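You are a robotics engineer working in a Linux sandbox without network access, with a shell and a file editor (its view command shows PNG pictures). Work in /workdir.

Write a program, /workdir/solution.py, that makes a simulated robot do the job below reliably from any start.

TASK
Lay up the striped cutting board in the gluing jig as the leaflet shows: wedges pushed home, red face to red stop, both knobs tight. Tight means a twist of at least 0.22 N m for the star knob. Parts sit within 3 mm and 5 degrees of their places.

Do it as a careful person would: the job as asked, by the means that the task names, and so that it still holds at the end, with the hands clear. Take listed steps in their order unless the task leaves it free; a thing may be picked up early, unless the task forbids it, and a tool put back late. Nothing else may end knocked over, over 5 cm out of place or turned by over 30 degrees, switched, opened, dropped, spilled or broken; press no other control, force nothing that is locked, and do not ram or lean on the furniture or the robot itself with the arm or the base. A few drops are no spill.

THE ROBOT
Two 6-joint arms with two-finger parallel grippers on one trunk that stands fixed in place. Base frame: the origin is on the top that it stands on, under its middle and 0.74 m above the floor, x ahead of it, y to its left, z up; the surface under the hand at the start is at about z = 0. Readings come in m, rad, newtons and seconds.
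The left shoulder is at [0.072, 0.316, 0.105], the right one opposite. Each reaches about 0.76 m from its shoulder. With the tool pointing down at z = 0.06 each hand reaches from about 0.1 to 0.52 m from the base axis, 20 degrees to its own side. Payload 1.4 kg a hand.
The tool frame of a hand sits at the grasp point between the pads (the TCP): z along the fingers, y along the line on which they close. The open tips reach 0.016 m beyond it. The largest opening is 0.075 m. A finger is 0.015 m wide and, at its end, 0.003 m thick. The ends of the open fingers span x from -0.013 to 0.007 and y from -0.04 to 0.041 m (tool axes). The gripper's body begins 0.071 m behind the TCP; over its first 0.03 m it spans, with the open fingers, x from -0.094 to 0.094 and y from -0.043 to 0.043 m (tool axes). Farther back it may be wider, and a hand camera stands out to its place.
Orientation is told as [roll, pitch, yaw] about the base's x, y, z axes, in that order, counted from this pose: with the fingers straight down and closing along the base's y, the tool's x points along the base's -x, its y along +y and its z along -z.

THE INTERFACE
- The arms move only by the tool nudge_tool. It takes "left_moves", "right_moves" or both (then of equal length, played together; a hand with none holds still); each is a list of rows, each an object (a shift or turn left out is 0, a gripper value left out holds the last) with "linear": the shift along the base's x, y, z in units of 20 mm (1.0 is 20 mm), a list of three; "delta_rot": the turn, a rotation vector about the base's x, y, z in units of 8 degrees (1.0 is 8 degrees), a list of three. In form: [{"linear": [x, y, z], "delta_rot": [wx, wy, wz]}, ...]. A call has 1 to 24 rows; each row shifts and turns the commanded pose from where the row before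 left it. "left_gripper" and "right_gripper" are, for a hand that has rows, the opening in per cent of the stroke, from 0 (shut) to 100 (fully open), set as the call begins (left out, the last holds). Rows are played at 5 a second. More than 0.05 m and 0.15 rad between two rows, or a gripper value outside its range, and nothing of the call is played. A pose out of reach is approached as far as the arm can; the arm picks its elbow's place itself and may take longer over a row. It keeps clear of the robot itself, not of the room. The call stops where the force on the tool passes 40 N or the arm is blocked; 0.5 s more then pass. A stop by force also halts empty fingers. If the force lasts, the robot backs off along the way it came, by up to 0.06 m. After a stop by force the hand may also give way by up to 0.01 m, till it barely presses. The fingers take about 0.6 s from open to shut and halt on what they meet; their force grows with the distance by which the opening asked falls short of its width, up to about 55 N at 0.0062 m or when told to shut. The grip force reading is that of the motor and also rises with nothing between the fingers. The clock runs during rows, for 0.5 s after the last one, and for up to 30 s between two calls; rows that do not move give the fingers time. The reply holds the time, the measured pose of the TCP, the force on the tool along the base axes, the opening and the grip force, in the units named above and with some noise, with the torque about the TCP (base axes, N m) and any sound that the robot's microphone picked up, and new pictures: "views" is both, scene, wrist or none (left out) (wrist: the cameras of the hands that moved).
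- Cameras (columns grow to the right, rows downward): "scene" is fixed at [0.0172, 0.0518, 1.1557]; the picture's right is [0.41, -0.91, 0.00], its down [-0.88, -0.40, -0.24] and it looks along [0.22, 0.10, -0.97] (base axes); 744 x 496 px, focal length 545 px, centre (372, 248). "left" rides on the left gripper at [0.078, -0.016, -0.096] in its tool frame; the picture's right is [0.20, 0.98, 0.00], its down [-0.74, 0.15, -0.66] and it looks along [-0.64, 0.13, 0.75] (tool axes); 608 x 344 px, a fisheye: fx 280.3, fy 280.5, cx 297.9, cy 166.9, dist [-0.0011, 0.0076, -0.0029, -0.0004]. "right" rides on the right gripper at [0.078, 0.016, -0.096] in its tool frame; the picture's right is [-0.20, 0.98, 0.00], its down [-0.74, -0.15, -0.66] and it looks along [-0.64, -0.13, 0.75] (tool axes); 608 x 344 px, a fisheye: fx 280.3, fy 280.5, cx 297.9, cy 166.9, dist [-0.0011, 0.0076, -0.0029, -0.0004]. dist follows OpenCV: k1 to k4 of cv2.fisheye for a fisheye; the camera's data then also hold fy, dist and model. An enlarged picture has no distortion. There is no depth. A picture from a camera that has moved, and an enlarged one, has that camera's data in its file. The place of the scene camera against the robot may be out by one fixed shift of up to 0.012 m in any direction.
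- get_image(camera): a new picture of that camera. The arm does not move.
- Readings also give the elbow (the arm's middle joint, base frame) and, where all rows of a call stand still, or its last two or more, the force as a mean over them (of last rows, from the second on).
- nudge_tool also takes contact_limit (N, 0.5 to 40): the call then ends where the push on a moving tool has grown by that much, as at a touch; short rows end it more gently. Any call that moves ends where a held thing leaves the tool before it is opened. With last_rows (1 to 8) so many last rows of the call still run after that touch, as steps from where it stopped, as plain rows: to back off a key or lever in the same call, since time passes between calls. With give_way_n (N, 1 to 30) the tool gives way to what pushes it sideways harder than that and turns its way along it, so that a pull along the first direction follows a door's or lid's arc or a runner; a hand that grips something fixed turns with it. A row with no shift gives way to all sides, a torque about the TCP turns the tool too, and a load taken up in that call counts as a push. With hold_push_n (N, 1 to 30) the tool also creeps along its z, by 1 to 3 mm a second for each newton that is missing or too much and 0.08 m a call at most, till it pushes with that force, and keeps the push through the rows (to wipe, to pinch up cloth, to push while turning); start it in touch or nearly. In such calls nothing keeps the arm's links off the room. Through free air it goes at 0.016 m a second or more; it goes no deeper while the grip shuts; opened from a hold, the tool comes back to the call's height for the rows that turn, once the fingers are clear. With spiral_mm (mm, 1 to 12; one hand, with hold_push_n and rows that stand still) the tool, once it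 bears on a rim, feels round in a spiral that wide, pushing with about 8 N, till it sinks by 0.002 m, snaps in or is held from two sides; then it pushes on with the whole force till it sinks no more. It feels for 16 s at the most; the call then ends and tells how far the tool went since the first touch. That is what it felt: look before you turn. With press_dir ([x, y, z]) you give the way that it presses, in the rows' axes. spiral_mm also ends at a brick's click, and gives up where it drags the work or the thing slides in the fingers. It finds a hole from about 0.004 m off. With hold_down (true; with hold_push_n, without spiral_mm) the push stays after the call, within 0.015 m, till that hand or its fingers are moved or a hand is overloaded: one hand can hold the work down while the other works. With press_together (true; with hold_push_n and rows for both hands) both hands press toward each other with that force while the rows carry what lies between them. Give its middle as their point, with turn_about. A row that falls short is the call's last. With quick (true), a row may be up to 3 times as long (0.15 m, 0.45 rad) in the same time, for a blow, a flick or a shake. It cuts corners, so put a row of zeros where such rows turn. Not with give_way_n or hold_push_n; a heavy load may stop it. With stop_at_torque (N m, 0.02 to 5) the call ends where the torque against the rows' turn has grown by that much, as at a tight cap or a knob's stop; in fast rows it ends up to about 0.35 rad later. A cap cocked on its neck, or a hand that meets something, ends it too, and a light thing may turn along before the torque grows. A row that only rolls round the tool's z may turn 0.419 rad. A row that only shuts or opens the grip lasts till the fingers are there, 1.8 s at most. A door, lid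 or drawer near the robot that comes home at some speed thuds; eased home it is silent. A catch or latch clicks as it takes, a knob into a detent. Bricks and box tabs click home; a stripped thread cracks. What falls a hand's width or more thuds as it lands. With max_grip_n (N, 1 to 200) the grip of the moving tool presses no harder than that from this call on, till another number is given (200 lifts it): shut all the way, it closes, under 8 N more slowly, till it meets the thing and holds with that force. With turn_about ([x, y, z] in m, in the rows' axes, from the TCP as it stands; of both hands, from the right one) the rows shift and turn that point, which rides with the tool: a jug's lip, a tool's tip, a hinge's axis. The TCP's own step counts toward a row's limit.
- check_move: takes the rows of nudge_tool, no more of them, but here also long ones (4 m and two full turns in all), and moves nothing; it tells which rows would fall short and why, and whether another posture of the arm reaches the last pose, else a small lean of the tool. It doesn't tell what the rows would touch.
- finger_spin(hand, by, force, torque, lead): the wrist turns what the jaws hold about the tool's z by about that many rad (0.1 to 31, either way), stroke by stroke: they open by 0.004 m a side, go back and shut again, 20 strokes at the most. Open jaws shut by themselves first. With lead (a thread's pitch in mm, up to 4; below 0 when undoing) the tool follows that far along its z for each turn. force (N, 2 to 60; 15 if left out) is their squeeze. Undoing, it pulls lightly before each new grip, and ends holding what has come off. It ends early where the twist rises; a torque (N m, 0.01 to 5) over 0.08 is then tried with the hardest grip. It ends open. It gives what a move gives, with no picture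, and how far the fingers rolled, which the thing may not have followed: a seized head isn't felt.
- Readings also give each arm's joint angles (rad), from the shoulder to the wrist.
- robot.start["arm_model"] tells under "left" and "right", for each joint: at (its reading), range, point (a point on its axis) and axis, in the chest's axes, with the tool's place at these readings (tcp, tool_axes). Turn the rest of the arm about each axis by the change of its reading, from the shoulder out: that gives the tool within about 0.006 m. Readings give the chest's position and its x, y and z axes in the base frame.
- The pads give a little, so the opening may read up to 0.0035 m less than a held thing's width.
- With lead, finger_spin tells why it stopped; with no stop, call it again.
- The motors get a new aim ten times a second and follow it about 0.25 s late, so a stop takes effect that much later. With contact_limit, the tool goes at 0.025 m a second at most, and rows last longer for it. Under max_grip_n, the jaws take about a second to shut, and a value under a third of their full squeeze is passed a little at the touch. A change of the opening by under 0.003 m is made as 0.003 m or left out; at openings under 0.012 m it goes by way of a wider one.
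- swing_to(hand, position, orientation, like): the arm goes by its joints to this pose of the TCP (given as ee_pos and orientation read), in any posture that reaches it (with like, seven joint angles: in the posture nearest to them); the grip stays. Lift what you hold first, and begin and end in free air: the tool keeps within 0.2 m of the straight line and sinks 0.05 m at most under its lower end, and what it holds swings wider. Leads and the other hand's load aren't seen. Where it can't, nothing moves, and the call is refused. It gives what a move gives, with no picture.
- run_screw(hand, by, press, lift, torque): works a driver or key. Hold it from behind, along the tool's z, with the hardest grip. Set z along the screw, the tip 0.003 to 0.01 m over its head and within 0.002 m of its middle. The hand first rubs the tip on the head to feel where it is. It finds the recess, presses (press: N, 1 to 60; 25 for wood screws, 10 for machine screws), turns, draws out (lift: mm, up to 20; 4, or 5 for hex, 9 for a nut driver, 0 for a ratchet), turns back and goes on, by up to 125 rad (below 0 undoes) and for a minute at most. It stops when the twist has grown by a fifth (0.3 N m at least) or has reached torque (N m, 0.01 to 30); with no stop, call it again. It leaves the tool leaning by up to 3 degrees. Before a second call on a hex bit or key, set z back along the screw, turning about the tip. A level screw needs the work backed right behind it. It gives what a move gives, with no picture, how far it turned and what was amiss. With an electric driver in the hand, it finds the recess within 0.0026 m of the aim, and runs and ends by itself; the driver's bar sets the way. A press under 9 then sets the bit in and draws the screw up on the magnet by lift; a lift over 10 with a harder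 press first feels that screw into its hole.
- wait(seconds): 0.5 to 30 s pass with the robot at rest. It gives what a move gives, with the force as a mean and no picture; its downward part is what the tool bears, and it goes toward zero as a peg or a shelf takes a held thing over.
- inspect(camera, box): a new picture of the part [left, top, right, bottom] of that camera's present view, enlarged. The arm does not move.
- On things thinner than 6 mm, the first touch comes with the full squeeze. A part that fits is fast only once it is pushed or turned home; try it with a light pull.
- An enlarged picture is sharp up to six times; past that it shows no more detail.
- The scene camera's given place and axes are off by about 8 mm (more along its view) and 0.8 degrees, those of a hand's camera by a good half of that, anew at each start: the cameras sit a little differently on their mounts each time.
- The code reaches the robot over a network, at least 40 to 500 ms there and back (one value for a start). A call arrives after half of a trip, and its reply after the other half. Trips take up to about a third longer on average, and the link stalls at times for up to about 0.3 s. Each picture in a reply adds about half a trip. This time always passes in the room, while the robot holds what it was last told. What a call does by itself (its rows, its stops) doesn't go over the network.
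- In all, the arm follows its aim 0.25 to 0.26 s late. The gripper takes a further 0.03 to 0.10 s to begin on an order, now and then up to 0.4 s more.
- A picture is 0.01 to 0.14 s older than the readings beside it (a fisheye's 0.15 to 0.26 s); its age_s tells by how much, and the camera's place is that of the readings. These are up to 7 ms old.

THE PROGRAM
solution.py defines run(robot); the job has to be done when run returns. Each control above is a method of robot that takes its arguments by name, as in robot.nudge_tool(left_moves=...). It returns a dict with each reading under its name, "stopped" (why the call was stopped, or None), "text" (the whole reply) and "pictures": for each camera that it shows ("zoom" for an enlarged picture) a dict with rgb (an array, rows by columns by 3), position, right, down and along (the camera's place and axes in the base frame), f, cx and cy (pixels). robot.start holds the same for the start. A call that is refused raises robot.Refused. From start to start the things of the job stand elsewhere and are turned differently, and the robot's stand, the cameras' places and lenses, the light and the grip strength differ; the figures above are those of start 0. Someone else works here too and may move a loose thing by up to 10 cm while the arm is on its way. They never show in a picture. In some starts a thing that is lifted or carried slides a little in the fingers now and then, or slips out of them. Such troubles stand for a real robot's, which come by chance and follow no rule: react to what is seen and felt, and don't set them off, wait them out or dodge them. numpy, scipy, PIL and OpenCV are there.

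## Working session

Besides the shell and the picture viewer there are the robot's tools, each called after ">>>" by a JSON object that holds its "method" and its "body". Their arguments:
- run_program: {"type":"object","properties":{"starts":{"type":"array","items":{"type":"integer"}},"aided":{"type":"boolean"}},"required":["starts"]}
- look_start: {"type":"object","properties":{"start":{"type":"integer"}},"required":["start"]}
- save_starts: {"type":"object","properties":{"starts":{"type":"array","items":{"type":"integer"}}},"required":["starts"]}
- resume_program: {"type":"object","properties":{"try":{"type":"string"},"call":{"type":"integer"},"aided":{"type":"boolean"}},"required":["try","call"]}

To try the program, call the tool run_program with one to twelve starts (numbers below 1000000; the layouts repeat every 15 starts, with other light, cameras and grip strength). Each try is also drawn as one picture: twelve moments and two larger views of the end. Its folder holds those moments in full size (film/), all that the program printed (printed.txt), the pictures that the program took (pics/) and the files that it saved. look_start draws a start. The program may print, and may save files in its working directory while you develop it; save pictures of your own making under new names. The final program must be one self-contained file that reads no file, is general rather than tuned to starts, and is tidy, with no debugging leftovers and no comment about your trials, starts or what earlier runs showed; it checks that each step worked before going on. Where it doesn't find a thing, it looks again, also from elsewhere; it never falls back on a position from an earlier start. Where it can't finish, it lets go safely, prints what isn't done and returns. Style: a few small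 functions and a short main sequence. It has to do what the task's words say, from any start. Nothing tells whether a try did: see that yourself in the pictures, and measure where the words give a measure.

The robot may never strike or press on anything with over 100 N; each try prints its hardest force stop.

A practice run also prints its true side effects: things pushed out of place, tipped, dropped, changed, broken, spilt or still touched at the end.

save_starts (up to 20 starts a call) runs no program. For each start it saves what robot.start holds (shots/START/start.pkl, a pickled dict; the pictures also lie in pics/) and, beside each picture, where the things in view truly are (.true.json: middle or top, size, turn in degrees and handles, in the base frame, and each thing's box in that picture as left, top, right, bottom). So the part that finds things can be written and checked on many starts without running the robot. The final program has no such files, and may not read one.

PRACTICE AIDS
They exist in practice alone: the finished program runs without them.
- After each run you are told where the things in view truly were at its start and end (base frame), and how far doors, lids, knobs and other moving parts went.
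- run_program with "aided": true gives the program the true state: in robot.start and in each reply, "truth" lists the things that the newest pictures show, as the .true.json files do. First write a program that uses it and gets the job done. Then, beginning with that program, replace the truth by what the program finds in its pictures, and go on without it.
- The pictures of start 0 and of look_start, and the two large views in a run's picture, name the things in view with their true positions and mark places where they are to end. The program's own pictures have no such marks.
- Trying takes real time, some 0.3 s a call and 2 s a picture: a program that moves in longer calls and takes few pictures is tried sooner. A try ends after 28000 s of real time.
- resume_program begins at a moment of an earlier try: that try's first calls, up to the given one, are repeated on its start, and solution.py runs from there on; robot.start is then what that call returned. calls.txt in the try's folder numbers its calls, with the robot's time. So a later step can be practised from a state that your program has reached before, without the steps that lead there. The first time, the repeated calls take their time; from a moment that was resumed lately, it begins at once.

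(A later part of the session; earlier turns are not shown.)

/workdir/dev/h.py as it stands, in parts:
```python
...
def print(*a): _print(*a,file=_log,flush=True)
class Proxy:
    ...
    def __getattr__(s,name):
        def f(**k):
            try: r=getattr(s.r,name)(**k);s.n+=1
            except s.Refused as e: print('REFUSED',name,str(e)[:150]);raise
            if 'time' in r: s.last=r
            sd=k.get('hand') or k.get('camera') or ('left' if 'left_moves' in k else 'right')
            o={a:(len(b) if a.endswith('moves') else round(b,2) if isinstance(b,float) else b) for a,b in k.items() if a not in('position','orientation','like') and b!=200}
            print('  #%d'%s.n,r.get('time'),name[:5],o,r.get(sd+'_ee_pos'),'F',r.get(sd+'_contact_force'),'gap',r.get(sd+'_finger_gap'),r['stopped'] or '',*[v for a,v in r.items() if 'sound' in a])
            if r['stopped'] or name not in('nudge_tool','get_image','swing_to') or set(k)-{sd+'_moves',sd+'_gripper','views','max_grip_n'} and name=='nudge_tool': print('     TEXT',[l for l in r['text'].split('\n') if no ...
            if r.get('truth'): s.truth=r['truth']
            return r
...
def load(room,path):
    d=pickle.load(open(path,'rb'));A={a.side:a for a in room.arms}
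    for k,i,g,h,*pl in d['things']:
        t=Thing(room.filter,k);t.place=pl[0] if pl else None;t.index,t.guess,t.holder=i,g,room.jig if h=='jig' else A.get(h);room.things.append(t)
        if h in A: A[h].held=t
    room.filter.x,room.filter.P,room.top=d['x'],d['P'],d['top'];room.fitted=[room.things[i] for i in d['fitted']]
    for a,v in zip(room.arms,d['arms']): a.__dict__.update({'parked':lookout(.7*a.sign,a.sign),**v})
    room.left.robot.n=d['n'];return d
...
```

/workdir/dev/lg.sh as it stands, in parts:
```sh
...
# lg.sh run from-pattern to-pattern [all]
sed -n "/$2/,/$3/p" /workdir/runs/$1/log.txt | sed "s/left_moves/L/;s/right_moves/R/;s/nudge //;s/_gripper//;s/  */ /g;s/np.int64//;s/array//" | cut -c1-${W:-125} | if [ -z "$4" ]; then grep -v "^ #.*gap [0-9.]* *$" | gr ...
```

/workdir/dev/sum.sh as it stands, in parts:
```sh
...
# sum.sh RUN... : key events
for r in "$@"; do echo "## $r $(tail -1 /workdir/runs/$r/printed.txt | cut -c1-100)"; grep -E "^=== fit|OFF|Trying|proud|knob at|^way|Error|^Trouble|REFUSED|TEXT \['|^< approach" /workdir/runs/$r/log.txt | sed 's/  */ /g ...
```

```bash
cd /workdir; python3 - <<'E'
import pickle,glob,re
for r in (105,108):
    fs=sorted(glob.glob(f'/workdir/runs/036_start{r}/s[0-9]*.pkl'),key=lambda f:int(re.findall(r's(\d+).pkl',f)[0]));last=None
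    for f in fs:
        d=pickle.load(open(f,'rb'));T=[(t['name'][:8],t['centre'],t['yaw'],t['tilt']) for t in d['truth'] or [] if ('knob' in t['name'] or 'caul' in t['name']) and abs(t['centre'][1]-.23)<.004 and t['centre'][2]<.1]
        if T and T!=last and len(T)>1: print(r,d['n'],T);last=T
E
grep -E "   turn|^way" runs/036_start105/log.txt | awk '{printf "%s:%.2f ", $2,$3} END {print ""}' | fold -w 200; grep -E "   turn|^way" runs/036_start108/log.txt | awk '{printf "%s:%.2f ", $2,$3} END {print ""}' | fold -w 200
```

```text
105 706 [('oak caul', [0.347, 0.229, 0.061], 90.0, 1), ('star kno', [0.247, 0.23, 0.084], 43.0, 0)]
105 890 [('oak caul', [0.347, 0.229, 0.061], 90.0, 1), ('star kno', [0.247, 0.23, 0.084], 43.0, 0), ('star kno', [0.449, 0.23, 0.088], -122.0, 0)]
108 753 [('oak caul', [0.347, 0.229, 0.061], 90.0, 1), ('star kno', [0.247, 0.23, 0.084], -148.0, 1)]
108 890 [('oak caul', [0.347, 0.229, 0.061], 90.0, 1), ('star kno', [0.449, 0.23, 0.088], -135.0, 0), ('star kno', [0.247, 0.23, 0.084], -148.0, 1)]
108 1473 [('oak caul', [0.347, 0.229, 0.061], 90.0, 1), ('star kno', [0.449, 0.23, 0.088], 150.0, 0), ('star kno', [0.247, 0.23, 0.084], -148.0, 1)]
(0,:60.00 0:0.11 -60:0.09 0:0.08 -60:0.12 0:0.09 -60:0.16 50:0.08 -10:0.08 -60:0.10 0:0.14 -60:0.14 0:0.16 -10:0.08 -60:0.09 0:0.09 -60:0.08 0:0.07 -60:0.11 0:0.12 -60:0.11 0:0.06 -60:0.13 0:0.15 -60:
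0.09 0:0.13 -60:0.08 0:0.14 -60:0.08 0:0.14 -60:0.09 0:0.12 -60:0.09 0:0.10 -60:0.09 0:0.11 -60:0.07 0:0.16 -10:0.10 -60:0.12 0:0.08 -60:0.09 0:0.09 -60:0.11 0:0.11 -60:0.14 0:0.68 -10:0.72 -20:0.83 (
0,:60.00 0:0.09 -60:0.12 0:0.08 -60:0.09 0:0.10 -60:0.11 0:0.11 -60:0.10 0:0.10 -60:0.11 0:0.10 -60:0.14 0:0.09 -60:0.08 0:0.08 -60:0.10 0:0.09 -60:0.12 0:0.11 -60:0.20 50:0.36 40:0.30 30:0.29 20:0.28
 10:0.31 0:0.60 -10:0.56 
(0,:60.00 0:0.07 -60:0.06 0:0.10 -60:0.11 0:0.10 -60:0.08 0:0.02 -60:0.08 0:0.08 -60:0.06 0:0.10 -60:0.09 0:0.05 -60:0.03 0:0.05 -60:0.09 0:0.05 -60:0.10 0:0.10 -60:0.10 0:0.08 -60:0.05 0:0.10 -60:0.0
8 0:0.07 -60:0.05 0:0.08 -60:0.05 0:0.08 -60:0.10 0:0.05 -60:0.10 0:0.06 -60:0.04 0:0.06 -60:0.12 0:0.06 -60:0.06 0:0.06 -60:0.07 0:0.08 -60:0.16 50:0.15 -10:0.71 -20:0.82 -30:0.93 (-10,:60.00 0:0.07 
-60:0.05 0:0.06 -60:0.08 0:0.09 -60:0.10 0:0.07 -60:0.08 0:0.08 -60:0.08 0:0.10 -60:0.07 0:0.09 -60:0.05 0:0.07 -60:0.04 0:0.08 -60:0.09 0:0.08 -60:0.10 0:0.62 -10:0.39 -20:0.37 (-10,:60.00 0:0.62 -10
:0.82 -20:0.79 
```

```bash
cd /workdir; for r in 105 109; do n=$(grep -n "caul has caught" runs/036_start$r/log.txt | head -1 | cut -d: -f1); sed -n "$((n-22)),$((n))p" runs/036_start$r/log.txt | sed 's/left_moves/L/;s/nudge //;s/  */ /g' | cut -c1-150; done; n=$(grep -n "caul has caught" runs/035_start48/log.txt | head -1 | cut -d: -f1); sed -n "$((n-14)),$((n))p" runs/035_start48/log.txt | sed 's/left_moves/L/;s/nudge //;s/  */ /g' | cut -c1-150
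```

```text
 #447 941.6 {'L': 1, 'views': 'wrist'} [0.3286, -0.0196, 0.1045] F [-3.2, 4.4, -3.5] gap 0.0315 
 measure#447 caul True share 0.95 moved [-0.47 0.07 -0.76 -0.33 0.31 -0.33]
< check_hold cpu 0.2 [-56.99 -0.52 22.62 0.33 -0.31 0.32]
< pick cpu 1.0 
> hover left 
 #448 942.8 swing {'hand': 'left'} [0.3286, -0.0199, 0.1055] F [1.9, -1.7, 0.7] gap 0.0315 
 #449 946.8 {'L': 16} [0.2908, 0.2261, 0.1828] F [3.9, -1.9, 0.0] gap 0.0315 
 #450 949.2 {'L': 8} [0.2917, 0.2249, 0.1372] F [4.4, -1.5, 0.5] gap 0.0315 
 miss [ 0.47 -0.2 -0.52] [0.38 0.23 0.18] dq [-0.18 0.39 -0.23 0.16 0.32 0.35]
> check_hold left
 #451 950.1 {'L': 1, 'views': 'wrist'} [0.2921, 0.2248, 0.1371] F [4.2, -1.0, 1.6] gap 0.0315 
 measure#451 caul True share 0.90 moved [ 0.02 -0.11 0.21 -0.06 -0.18 -0.06]
< check_hold cpu 0.2 [-56.94 -0.49 22.58 0.39 -0.13 0.38]
 measure#451 jig True share 0.89 moved [ 1.42 1.22 1.22 -0.01 -0.28 0.19]
< hover cpu 0.3 
 #452 951.8 {'L': 3} [0.2925, 0.2261, 0.1311] F [2.7, -2.0, 0.7] gap 0.0315 
 miss [0.01 0.01 0.63] [0.34 0.26 0.09] dq [-0.14 0.31 -0.4 0.43 0.26 0.22]
 settled 1 [-0.07 0.08 0.83 0.34 0.26 0.08]
 #453 957.0 {'L': 22} [0.2929, 0.2267, 0.1139] F [-4.5, 0.3, 3.9] gap 0.0315 
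 miss [-0.21 0.23 4.82] [ 0.04 -1.04 0.37] dq [-0.09 -1.06 -0.24 0.28 0.32 0.47]
 #454 959.3 {'L': 8} [0.2917, 0.2264, 0.1042] F [-0.7, -0.1, 9.4] gap 0.0315 
 miss [-1.64 0.27 10.54] [ 0.08 -0.7 0.03] dq [-0.17 -1.24 -1.32 1.88 0.27 0.21]
Trying again: the caul has caught on something.
 miss [ 0.11 -0.7 -0.3 ] [-0.15 0.12 -0.2 ] dq [ 0.02 0.12 -0.15 -0.01 -0.22 -0.19]
> check_hold left 
 #448 856.2 {'L': 1, 'views': 'wrist'} [0.3686, -0.011, 0.1034] F [3.9, -3.9, -1.3] gap 0.0317 
 measure#448 caul True share 0.97 moved [-0.45 0.83 -1.71 -0.02 0.35 0.44]
< check_hold cpu 0.2 [-56.19 -0.4 24.01 0.02 -0.35 -0.43]
< pick cpu 1.4 
> hover left 
 #449 857.2 swing {'hand': 'left'} [0.3688, -0.011, 0.1027] F [0.1, -0.9, -0.8] gap 0.0317 
 #450 860.8 {'L': 15} [0.288, 0.2298, 0.1848] F [4.0, -1.4, 0.7] gap 0.0317 
 #451 863.0 {'L': 8} [0.2905, 0.2293, 0.1393] F [0.3, -0.4, 0.0] gap 0.0317 
 miss [-1.05 -0.54 0.73] [-0.03 0.04 -0.21] dq [-0.16 -0.15 -0. 0.18 -0.04 -0.05]
> check_hold left
 #452 863.8 {'L': 1, 'views': 'wrist'} [0.2904, 0.2293, 0.1392] F [0.2, -1.0, 0.1] gap 0.0317 
 measure#452 caul True share 0.97 moved [-0.03 0.2 -0.13 0.2 -0.01 0.02]
< check_hold cpu 0.2 [-56.15 -0.49 24.16 -0.18 -0.34 -0.45]
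 measure#452 jig True share 0.86 moved [ 1.53 0.02 0.35 -0.04 -0.21 0.04]
< hover cpu 0.4 
 #453 865.4 {'L': 4} [0.2923, 0.2293, 0.1315] F [-0.1, -0.7, 0.1] gap 0.0317 
 miss [-0.32 -0.6 1.21] [ 0.08 0.04 -0.2 ] dq [-0.2 0.02 -0.29 0.32 0.06 -0. ]
 settled 1 [-0.3 -0.41 1.25 0.07 0.04 -0.2 ]
 #454 870.4 {'L': 22} [0.2916, 0.229, 0.1218] F [-5.0, -0.1, 7.8] gap 0.0315 
 miss [-2.09 -1.37 12.75] [-0.51 -1.2 -0.04] dq [-0.25 -1.73 -1.29 1.7 -0.2 0.22]
Trying again: the caul has caught on something.
> check_hold left
 #523 1141.1 {'L': 1, 'views': 'wrist'} [0.2903, 0.2316, 0.1355] F [3.1, -2.3, 0.9] gap 0.0315 
 measure#523 caul True share 0.85 moved [-0.1 -0.29 0.02 -0.04 0.02 -0.19]
< check_hold cpu 0.2 [-58.69 -0.21 22.48 0.3 -9.6 0.14]
 measure#523 jig True share 0.89 moved [ 0.76 1.33 0.31 0.03 -0.11 0.14]
< hover cpu 0.4 
 #524 1143.1 {'L': 4} [0.2902, 0.2319, 0.1284] F [4.2, -2.2, 0.9] gap 0.0315 
 miss [-1.17 -1.75 0.89] [0.13 0.34 0.02] dq [-0.46 0.22 -0.4 0.58 0.1 0.46]
 #525 1144.5 {'L': 3} [0.2917, 0.2334, 0.1279] F [2.6, -1.3, 0.9] gap 0.0315 
 #526 1145.9 {'L': 3} [0.2914, 0.2335, 0.1266] F [3.7, -1.4, 0.9] gap 0.0315 
 #527 1147.3 {'L': 3} [0.2913, 0.2335, 0.1266] F [1.9, -1.5, 0.5] gap 0.0315 
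 settled 4 [ 0.39 0.09 -0.77 0.11 0.13 0.31]
 #528 1152.5 {'L': 22} [0.2899, 0.2329, 0.12] F [-5.1, 1.1, 8.0] gap 0.0315 
 miss [-1.54 -0.22 13.86] [-0.36 -1.26 -0.29] dq [-0.15 -1.66 -1.65 1.96 -0.01 -0.14]
Trying again: the caul has caught on something.
```

```bash
cd /workdir; grep -l spiral runs/*/log.txt runs/*/printed.txt 2>/dev/null | head -20; grep -h -A1 "spiral" runs/*/log.txt | cut -c1-330 | head -20
```

```text
runs/028_start0/log.txt
  #463 1045.0 nudge {'left_moves': 5, 'hold_push_n': 5, 'spiral_mm': 5, 'press_dir': [0, 0, -1]} [0.2421, 0.2092, 0.123] F [0.4, 0.2, 1.7] gap 0.0367 
     TEXT ['the left tool went since the first touch: [-0.0038, -0.0117, -0.0081]']
--
  #477 1081.7 nudge {'left_moves': 5, 'hold_push_n': 5, 'spiral_mm': 5, 'press_dir': [0, 0, -1]} [0.2475, 0.2125, 0.1322] F [2.4, -1.1, 5.5] gap 0.0367 
     TEXT ['the left tool went since the first touch: [0.003, -0.0094, 0.0002]']
--
  #490 1116.8 nudge {'left_moves': 5, 'hold_push_n': 5, 'spiral_mm': 5, 'press_dir': [0, 0, -1]} [0.2449, 0.2175, 0.1324] F [1.8, -2.0, 5.4] gap 0.0367 
     TEXT ['the left tool went since the first touch: [-0.0002, -0.0067, 0.0004]']
```

```bash
cd /workdir; for n in 112 113 114 116; do echo "## $n"; grep -E "^=== fit|Trying|FORCED|HUNT|^< approach|^way|knob at|OFF knob" runs/036_start$n/log.txt | sed 's/  */ /g;s/< approach cpu//;s/array//;s/np.int64//;s/np.float64//' | cut -c1-110 | sed -n '/FORCED\|Trying/,$p' | head -22; done
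```

```text
## 112
Trying again: the maple is gone.
HUNT 0.54 [608.86 244.95 23.27] [-0.08 -0.18 0.98] ('true', [0.702, 0.338, 0.015], -134.0, 0)
HUNT 0.43 [688.86 347.46 21.26] [-0.06 -0.03 1. ] ('true', [0.702, 0.338, 0.015], -134.0, 0)
HUNT 0.63 [689.84 342.09 31.39] [-0.08 0.48 -0.87] ('true', [0.702, 0.338, 0.015], -134.0, 0)
HUNT 0.39 [679.33 323.52 35.14] [-0.17 0.06 -0.98] ('true', [0.702, 0.338, 0.015], -134.0, 0)
HUNT 0.45 [684.15 352.67 31.76] [ 0.14 -0.95 -0.27] ('true', [0.702, 0.338, 0.015], -134.0, 0)
Trying again: the maple is not to be seen.
HUNT 0.56 [688.29 350.37 25.83] [-0.09 -0.09 0.99] ('true', [0.702, 0.338, 0.015], -134.0, 0)
HUNT 0.41 [688.39 357.17 29.07] [ 0.15 0.02 -0.99] ('true', [0.702, 0.338, 0.015], -134.0, 0)
HUNT 0.00 [688.87 339.16 24.83] [-0.03 -0.04 1. ] ('true', [0.702, 0.338, 0.015], -134.0, 0)
HUNT 0.54 [686.09 349.11 25.09] [ 0.1 -0.05 -0.99] ('true', [0.702, 0.338, 0.015], -134.0, 0)
HUNT 0.46 [685.93 348.7 30.82] [-0.13 -0.93 0.34] ('true', [0.702, 0.338, 0.015], -134.0, 0)
Trying again: the maple is not to be seen.
HUNT 0.38 [687.41 332.52 35.14] [-0.18 0.21 -0.96] ('true', [0.702, 0.338, 0.015], -134.0, 0)
HUNT 0.55 [685.82 352.96 28.69] [-0.12 -0.12 0.99] ('true', [0.702, 0.338, 0.015], -134.0, 0)
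HUNT 0.70 [688.1 339.99 27.15] [-0.09 0.06 -0.99] ('true', [0.702, 0.338, 0.015], -134.0, 0)
HUNT 0.50 [683.38 352.49 30.74] [ 0.14 -0.13 -0.98] ('true', [0.702, 0.338, 0.015], -134.0, 0)
HUNT 0.50 [687.31 349.07 23.23] [-0.07 0.01 -1. ] ('true', [0.702, 0.338, 0.015], -134.0, 0)
Trying again: the maple is not to be seen.
HUNT 0.42 [682.86 352.32 27.37] [-0.1 -0.11 0.99] ('true', [0.702, 0.338, 0.015], -134.0, 0)
HUNT 0.40 [698.91 343.31 33.44] [ 0.18 -0.21 -0.96] ('true', [0.702, 0.338, 0.015], -134.0, 0)
HUNT 0.71 [685.53 334.63 24.2 ] [ 0.1 -0.05 -0.99] ('true', [0.702, 0.338, 0.015], -134.0, 0)
## 113
FORCED TOPPLE padauk
Trying again: forced topple.
HUNT 0.88 [183.05 590.97 7.14] [0.01 1. 0. ] ('true', [0.199, 0.587, 0.007], -73.0, 90)
 0.8 ('cost 30.3', 'left', ([ 0. , -15. , 15. , 90.01, -0. , -0. ]), (58))
HUNT 0.88 [214.31 598.08 6.81] [ 0. -1. 0.] ('true', [0.23, 0.594, 0.007], -84.0, 90)
 0.9 ('cost 30.3', 'left', ([ 0. , -15. , 15. , 90.01, -0. , -0. ]), (58))
HUNT 0.84 [225.56 604.27 6.6 ] [0.01 1. 0.01] ('true', [0.241, 0.6, 0.007], -79.0, 90)
 0.8 ('cost 30.3', 'left', ([ 0. , -15. , 15. , 90.01, -0. , -0. ]), (58))
HUNT 0.88 [233.53 603.95 6.59] [0. 1. 0.01] ('true', [0.249, 0.6, 0.007], -63.0, 90)
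 0.9 ('cost 30.5', 'left', ([ 0. , -15. , 15. , 90.01, -0. , -0. ]), (58))
HUNT 0.88 [217.31 604. 6.35] [0. 1. 0.01] ('true', [0.233, 0.599, 0.007], -44.0, 90)
Trying again: the padauk does not come into the right hold.
HUNT 0.88 [216.79 603.56 6.9 ] [ 0. 1. -0.01] ('true', [0.233, 0.599, 0.007], -44.0, 90)
 0.9 ('cost 30.6', 'left', ([ 0. , -15. , 15. , 90.01, -0. , -0. ]), (58))
HUNT 0.88 [239.86 591.24 5.93] [-0.01 -1. 0.01] ('true', [0.255, 0.587, 0.007], -52.0, 90)
 0.9 ('cost 30.6', 'left', ([ 0. , -15. , 15. , 90.01, -0. , -0. ]), (58))
HUNT 0.88 [214.23 592.29 6.78] [0. 1. 0.] ('true', [0.23, 0.588, 0.007], -78.0, 90)
 0.9 ('cost 30.3', 'left', ([ 0. , -15. , 15. , 90.01, -0. , -0. ]), (58))
HUNT 0.88 [263.29 604.13 6.71] [ 0. -1. -0.01] ('true', [0.278, 0.6, 0.007], -66.0, 90)
 1.0 ('cost 30.5', 'left', ([ 0. , -15. , 15. , 90.01, -0. , -0. ]), (58))
HUNT 0.86 [205.57 600.16 6.82] [ 0. -1. -0.01] ('true', [0.221, 0.596, 0.007], -66.0, 90)
Trying again: the padauk does not come into the right hold.
## 114
FORCED TOPPLE maple
Trying again: forced topple.
HUNT 0.86 [234.91 589.16 8.78] [ 0. -1. -0.01] ('true', [0.237, 0.59, 0.009], 81.0, 90)
 0.7 ('cost 30.2', 'left', ([ 0. , -15.57, 15. , 90.01, -0. , -0. ]), (58))
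HUNT 0.86 [255.58 587.48 8.25] [-0. -1. 0.02] ('true', [0.258, 0.589, 0.009], 108.0, 90)
 0.9 ('cost 30.4', 'left', ([ 0. , -15.57, 15. , 90.01, -0. , -0. ]), (58))
HUNT 0.75 [269.2 555.16 8.48] [0. 1. 0.] ('true', [0.272, 0.558, 0.009], 81.0, 90)
 0.8 ('cost 30.2', 'left', ([ 0. , -15.57, 15. , 90.01, -0. , -0. ]), (58))
HUNT 0.85 [288.43 532.91 9.14] [-0. -1. -0.01] ('true', [0.291, 0.535, 0.009], 92.0, 90)
 0.8 ('cost 30.4', 'left', ([ 0. , -15.57, 15. , 90.01, -0. , -0. ]), (58))
HUNT 0.86 [282.07 529.07 8.56] [-0. 1. -0.02] ('true', [0.284, 0.531, 0.009], 94.0, 90)
Trying again: the maple does not come into the right hold.
HUNT 0.84 [281.44 530.31 8.45] [0. 1. 0.01] ('true', [0.284, 0.531, 0.009], 94.0, 90)
 0.8 ('cost 30.4', 'left', ([ 0. , -15.57, 15. , 90.01, -0. , -0. ]), (58))
HUNT 0.85 [302.7 550.56 9. ] [ 0. -1. -0.] ('true', [0.305, 0.553, 0.009], 86.0, 90)
 0.7 ('cost 30.3', 'left', ([ 0. , -15.57, 15. , 90.01, -0. , -0. ]), (48))
HUNT 0.83 [274.31 521.28 8.81] [-0. 1. 0.01] ('true', [0.277, 0.523, 0.009], 87.0, 90)
 0.7 ('cost 30.3', 'left', ([ 0. , -15.57, 15. , 90.01, -0. , -0. ]), (58))
HUNT 0.75 [276.47 534.66 8.1 ] [ 0. -1. 0.02] ('true', [0.279, 0.536, 0.009], 95.0, 90)
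 0.7 ('cost 30.4', 'left', ([ 0. , -15.57, 15. , 90.01, -0. , -0. ]), (58))
HUNT 0.72 [269.4 539.1 8.71] [ 0. -1. -0.02] ('true', [0.272, 0.541, 0.009], 101.0, 90)
Trying again: the maple does not come into the right hold.
## 116
Trying again: the cherry is gone.
HUNT 0.86 [343.96 510.62 14.3 ] [0. 0.01 1. ] ('true', [0.344, 0.512, 0.015], 102.0, 0)
 1.0 ('cost 0.4', 'left', ([22., 0., 27., 0., 0., 0.]), (56))
=== fit maple
 1.3 ('cost 0.2', 'left', ([22., 0., 27., 0., 0., 0.]), (46))
=== fit walnut
 1.4 ('cost 1.5', 'left', ([ 20.26, 0. , 26.85, 0. , -10. , 0. ]), (58))
=== fit padauk
 0.9 ('cost 0.3', 'left', ([22., 0., 27., 0., 0., 0.]), (42))
=== fit maple
 5.1 ('cost 42.1', 'left', ([ 16.7 , 3.18, 24.86, -21.42, -31.6 , 6.14]), (46))
 1.1 ('cost 3.0', 'left', ([22., 0., 27., 0., 0., 0.]), (46))
 0.9 ('cost 0.9', 'left', ([22., 0., 27., 0., 0., 0.]), (46))
 1.5 ('cost 0.9', 'left', ([22., 0., 27., 0., 0., 0.]), (46))
FORCED TOPPLE maple
Trying again: forced topple.
HUNT 0.87 [454.38 592.71 8.8 ] [ 0. -1. 0.02] ('true', [0.453, 0.595, 0.009], -63.0, 90)
 0.8 ('cost 30.8', 'left', ([ 0. , -15.57, 15. , 90.01, -0. , -0. ]), (58))
HUNT 0.87 [255.1 578.11 8.8 ] [-0. -1. 0.01] ('true', [0.254, 0.579, 0.009], 102.0, 90)
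 0.7 ('cost 30.4', 'left', ([ 0. , -15.57, 15. , 90.01, -0. , -0. ]), (58))
HUNT 0.84 [255.11 546.85 9.15] [-0. -1. 0.01] ('true', [0.254, 0.548, 0.009], 88.0, 90)
 0.8 ('cost 30.3', 'left', ([ 0. , -15.57, 15. , 90.01, -0. , -0. ]), (58))
```

```bash
cd /workdir; n=$(grep -n "cost 30.2" runs/036_start114/log.txt | head -1 | cut -d: -f1); sed -n "$((n)),$((n+42))p" runs/036_start114/log.txt | sed 's/left_moves/L/;s/nudge //;s/  */ /g' | cut -c1-140 | grep -v "measure.* \(jig\|cherry\|walnut\|padauk\|caul\|wedge\|tub\|knob\)"; ls runs/036_start114/film | head -20
```

```text
< approach cpu 0.7 ('cost 30.2', 'left', array([ 0. , -15.57, 15. , 90.01, -0. , -0. ]), np.int64(58))
 #281 586.7 {'L': 5, 'left_gripper': 77.33} [0.2324, 0.5922, 0.0553] F [0.0, -0.5, 2.5] gap 0.0581 
 #282 587.9 {'L': 3} [0.2318, 0.5916, 0.0485] F [1.0, 0.0, 1.6] gap 0.0581 
 miss [-0.7 0.14 -0.6 ] [-0.17 0.25 -0.5 ] dq [-0.01 0.26 -0.2 0.2 0.14 -0.48]
 settled 1 [ 0.04 0.77 0.6 -0.21 0.2 0.5 ]
 #283 590.0 {'L': 7} [0.2317, 0.592, 0.0251] F [0.4, -0.4, 2.4] gap 0.0581 
 miss [0.09 0.75 0.27] [-0.02 0.16 -0.49] dq [-0.07 0.24 -0.41 0.27 0.14 -0.42]
 settled 0 [-0.76 0.04 -0.27 -0.16 0.04 0.49]
 #284 591.9 {'L': 5, 'left_gripper': 0.0} [0.2318, 0.5919, 0.0244] F [1.4, 1.7, 4.8] gap 0.0293 
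 #285 594.8 {'L': 11} [0.2325, 0.5904, 0.1039] F [0.8, -0.2, -3.3] gap 0.0293 
 miss [-0.67 -0.21 -0.78] [-0.07 0.39 -0.32] dq [-0.1 0.16 -0.02 0.12 0.31 -0.23]
> check_hold left 
 #286 595.7 {'L': 1, 'views': 'wrist'} [0.2327, 0.5905, 0.104] F [0.6, 0.9, -3.3] gap 0.0293 
 measure#286 maple True share 0.94 moved [ 2.19 -0.16 0.53 -0.06 -0.37 -0.04]
< check_hold cpu 0.2 [ -1.67 -15.07 14.46 90.07 0.32 -0.25]
< pick cpu 0.9 
> put_down left
> free_spot left 
< free_spot cpu 7.4 
 #287 604.2 swing {'hand': 'left'} [0.2331, 0.5911, 0.1044] F [0.5, 0.6, 0.0] gap 0.0293 
 #288 608.7 {'L': 18} [0.2261, 0.5818, 0.0979] F [-0.2, 3.7, -1.5] gap 0.0293 
> check_hold left
 #289 609.5 {'L': 1, 'views': 'wrist'} [0.226, 0.582, 0.098] F [-0.4, 4.1, -1.7] gap 0.0293 
 measure#289 maple True share 0.99 moved [-0.37 -0.42 -0.32 -0.18 -0.06 0.02]
< check_hold cpu 0.1 [ -1.29 -14.71 14.74 90.25 0.35 -0.32]
 #290 613.8 {'L': 17} [0.2252, 0.5824, 0.0211] F [-1.4, -0.7, 4.9] gap 0.0293 
 miss [-0.62 -1.16 5.77] [ 0.44 -0.93 -0.62] dq [ 0.32 -0.78 -0.02 0.38 -1.32 -0.04]
> release left 
 #291 616.5 {'L': 5, 'left_gripper': 59.07} [0.2272, 0.5823, 0.0297] F [0.2, -0.2, 2.6] gap 0.044 
 #292 621.9 {'L': 24} [0.167, 0.5621, 0.0622] F [2.3, 0.5, -3.3] gap 0.0442 
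 #293 623.4 {'L': 4} [0.1645, 0.5611, 0.0706] F [1.6, -0.5, -2.2] gap 0.0442 
 miss [-0.02 0.32 -0.27] [0.26 0.57 0.08] dq [-0.11 -0.38 0.08 -0.17 0.54 0.08]
 #294 626.5 {'L': 12} [0.1663, 0.5597, 0.1597] F [1.8, 0.0, -2.5] gap 0.0442 
 miss [ 0.53 0.63 -1.35] [-0.36 0.45 0.01] dq [-0.25 0.16 -0.14 -0.03 0.57 0.27]
 #295 628.3 {'L': 5, 'left_gripper': 100.0} [0.1662, 0.5598, 0.1601] F [0.1, 1.0, -2.4] gap 0.075 
< release cpu 0.0 
< put_down cpu 7.7 
> find maple
 #296 629.2 swing {'hand': 'left'} [0.1664, 0.5597, 0.1598] F [1.2, -0.2, -1.0] gap 0.075 
 #297 634.1 {'L': 21} [0.1371, 0.5903, 0.1489] F [-3.4, -4.0, -2.5] gap 0.075 
 #298 634.9 {'L': 1, 'views': 'wrist'} [0.137, 0.5903, 0.1489] F [-2.2, -4.3, -1.8] gap 0.075 
 #299 635.9 swing {'hand': 'left'} [0.137, 0.5906, 0.1491] F [0.2, -0.5, 0.7] gap 0.075 
00_0s.png
01_75s.png
02_154s.png
03_305s.png
04_473s.png
05_826s.png
06_1030s.png
07_1422s.png
08_1749s.png
09_2412s.png
10_2816s.png
11_3154s.png
```

```bash
cd /workdir; grep -m14 "  thing" runs/036_start112/log.txt | cut -c1-80; n=$(grep -n "maple is gone" runs/036_start112/log.txt | head -1 | cut -d: -f1); sed -n "$((n-16)),$((n))p" runs/036_start112/log.txt | sed 's/left_moves/L/;s/nudge //;s/  */ /g' | cut -c1-140; grep -m3 SAMPLE runs/036_start112/log.txt; grep -E "(seek|again|fail) #.*maple|measure.*maple" runs/036_start112/log.txt | head -40 | cut -c1-120
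```

```text
  thing jig [466.2  137.17   0.09] [  0.03   0.05 -44.8 ] in jig [0. 0. 0. 0. 0.
  thing leaflet [623.17  35.07  -0.38] [  0.17   0.19 -44.58] in jig [183.32  38
  thing walnut [152.84  14.93   0.28] [-0.06  0.04 50.23] in jig [-136.19 -307.5
  thing caul [236.36 -58.78  -0.1 ] [  -0.03    0.02 -134.14] in jig [ -24.99 -3
  thing padauk [274.09 481.78   0.01] [-0.    0.11 17.68] in jig [-379.15  109.1
  thing maple [698.61 339.69  -0.51] [   0.     -0.03 -133.85] in jig [ 22.18 30
  thing maple [578.3  214.14  -0.47] [ 0.07 -0.01 46.73] in jig [ 25.3  133.61  
  thing cherry [550.88 569.85  -0.12] [  0.04   0.03 -36.26] in jig [-244.82  36
  thing cherry [635.13 395.5   -0.66] [  -0.08   -0.03 -126.69] in jig [-62.19 3
  thing tub [ 266.19 -354.27   -0.  ] [ -0.09   0.04 -57.29] in jig [ 204.41 -48
  thing wedge [398.   -95.34  -0.13] [ -0.05  -0.12 -26.28] in jig [ 115.46 -213
  thing wedge [ 38.13 139.52   0.45] [ 0.09 -0.09 60.9 ] in jig [-305.38 -299.99
  thing knob [ 226.2  -177.7    -0.95] [  0.06  -0.2  147.44] in jig [  51.61 -3
  thing knob [  38.34 -153.27   -0.08] [   0.08    0.09 -149.8 ] in jig [ -98.89
 measure#86 jig True share 0.71 moved [-0.21 -0.44 -0.52 -0.07 0.03 -0.05]
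 measure#86 cherry True share 0.98 moved [-0.57 -0.79 1.07 -0.42 0.15 -0.21]
 OFF cherry [-0.54 -0.78 1.05 -0.41 0.15 -0.2 ] ('true', [0.461, 0.148, 0.033], -135.0, 0)
< inspect cpu 0.3 
=== checkpoint c1 call 86
=== fit maple
> pick maple
> approach maple
 #87 205.1 {'L': 5, 'left_gripper': 100.0} [0.3958, 0.1014, 0.131] F [-6.5, 2.7, -1.8] gap 0.075 
 #88 206.1 swing {'hand': 'left'} [0.396, 0.1016, 0.1313] F [-1.1, 0.0, -0.1] gap 0.075 
 #89 209.2 {'L': 12} [0.6009, 0.2408, 0.1147] F [-10.0, -0.1, -3.2] gap 0.075 
 #90 210.2 {'L': 1, 'views': 'wrist'} [0.601, 0.2408, 0.1147] F [-10.0, -0.6, -3.3] gap 0.075 
 measure#90 jig True share 0.93 moved [-0.78 0.24 -1.61 -0.1 0.21 0.08]
 measure#90 maple True share 0.74 moved [ 1.34 0.55 -0.14 0.03 -0.01 -0.18]
 measure#90 cherry True share 0.91 moved [ 0.75 0.25 -0.17 -0. 0.02 -0.04]
 measure#90 maple False share 0.48 moved [ 0. -0. 0. 0. 0. 0.]
Trying again: the maple is gone.
SAMPLE maple 6 102 105 108
SAMPLE maple 6 111 114 117
SAMPLE maple 6 120 123 126 130 133 136 139 143 146 150
     seek #6 maple 0.93 [697.2 336.   15. ] -134 tilt 0
    measure#6 maple True share 0.97 moved [-3.03  0.25 -1.39 -0.04 -0.15 -0.22]
    measure#6 maple True share 0.97 moved [-0.06  0.09 -0.18  0.01 -0.02 -0.  ]
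    measure#9 maple True share 0.91 moved [0.04 0.46 0.66 0.05 0.06 0.01]
    measure#12 maple True share 1.00 moved [ 0.48  0.97  0.21  0.05  0.   -0.07]
    measure#16 maple True share 0.93 moved [ 1.06 -1.94 -2.1  -0.24 -0.11 -0.01]
    measure#19 maple True share 0.97 moved [-3.44 -2.15  1.    0.04  0.13  0.36]
    measure#22 maple True share 0.96 moved [ 1.33  0.25 -1.01 -0.06 -0.09 -0.11]
    measure#28 maple True share 0.98 moved [-0.96 -0.63  2.42  0.02  0.19  0.07]
    measure#31 maple True share 0.97 moved [ 1.03  6.6  -2.37  0.1  -0.15 -0.38]
    measure#35 maple True share 0.61 moved [ 2.14 -6.84 -4.77 -0.13 -0.34  0.45]
     seek #28 maple 0.62 [205.03 277.66  15.  ] 45 tilt 0
    measure#28 maple False share 0.48 moved [-0.  0.  0.  0.  0.  0.]
     fail #28 maple 0.00 [203.36 277.7   14.55] 45 tilt 0
     seek #16 maple 0.56 [608.76 245.74  15.  ] 50 tilt 0
    measure#16 maple True share 0.75 moved [-44.83   2.21  -0.21   0.02   0.01  -3.01]
    measure#6 maple True share 0.73 moved [ 0.95 -1.12  0.78 -0.08 -0.07  0.17]
    measure#9 maple True share 0.69 moved [ 0.21 -0.19  0.26 -0.02 -0.05 -0.07]
    measure#12 maple True share 0.62 moved [-0.05 -0.77  0.39 -0.05 -0.03 -0.07]
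    measure#16 maple True share 0.71 moved [-0.38  1.76 -1.32  0.2   0.01  0.01]
    measure#19 maple True share 0.62 moved [ 1.78  0.89  0.39 -0.02 -0.09  0.17]
    measure#28 maple False share 0.35 moved [ 0.  0. -0.  0.  0.  0.]
    measure#31 maple False share 0.39 moved [ 0. -0.  0.  0.  0.  0.]
    measure#35 maple False share 0.32 moved [ 0. -0.  0.  0.  0.  0.]
    measure#90 maple True share 0.74 moved [ 1.34  0.55 -0.14  0.03 -0.01 -0.18]
    measure#90 maple False share 0.48 moved [ 0. -0.  0.  0.  0.  0.]
    measure#102 maple True share 0.91 moved [ 0.44  0.23 -0.18  0.01 -0.08 -0.07]
    measure#105 maple True share 0.93 moved [ 0.15  0.15  0.17  0.03  0.01 -0.01]
    measure#102 maple False share 0.40 moved [-0.83  2.01 -0.33 -0.25 -0.1  -0.11]
    measure#105 maple False share 0.41 moved [-0.01  0.03 -0.01 -0.   -0.   -0.  ]
    measure#108 maple True share 0.65 moved [-1.2  -1.85  1.01  3.47  0.01  0.09]
    measure#102 maple False share 0.30 moved [ 0.85 -1.96 -0.27  0.25  0.1  -0.11]
    measure#105 maple False share 0.25 moved [ 0.02 -0.03 -0.01  0.    0.   -0.  ]
    measure#108 maple True share 0.66 moved [-0.61  2.41  0.28 -3.84 -0.12  0.61]
    measure#102 maple False share 0.31 moved [-0.91 -2.1   0.24 -0.25  0.1   0.11]
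    measure#105 maple False share 0.35 moved [-0.02 -0.03  0.01 -0.    0.    0.  ]
    measure#108 maple True share 0.65 moved [ 0.69  4.62 -0.91  4.24 -0.05 -0.67]
    measure#102 maple True share 0.63 moved [-13.    -0.11   0.06  -1.29  -0.47   0.41]
    measure#105 maple True share 0.86 moved [ 0.91 -1.71  1.34 -0.02 -0.05  0.11]
    measure#108 maple False share 0.20 moved [ 0.04  0.98 -0.3  -0.11 -0.01 -0.06]
```

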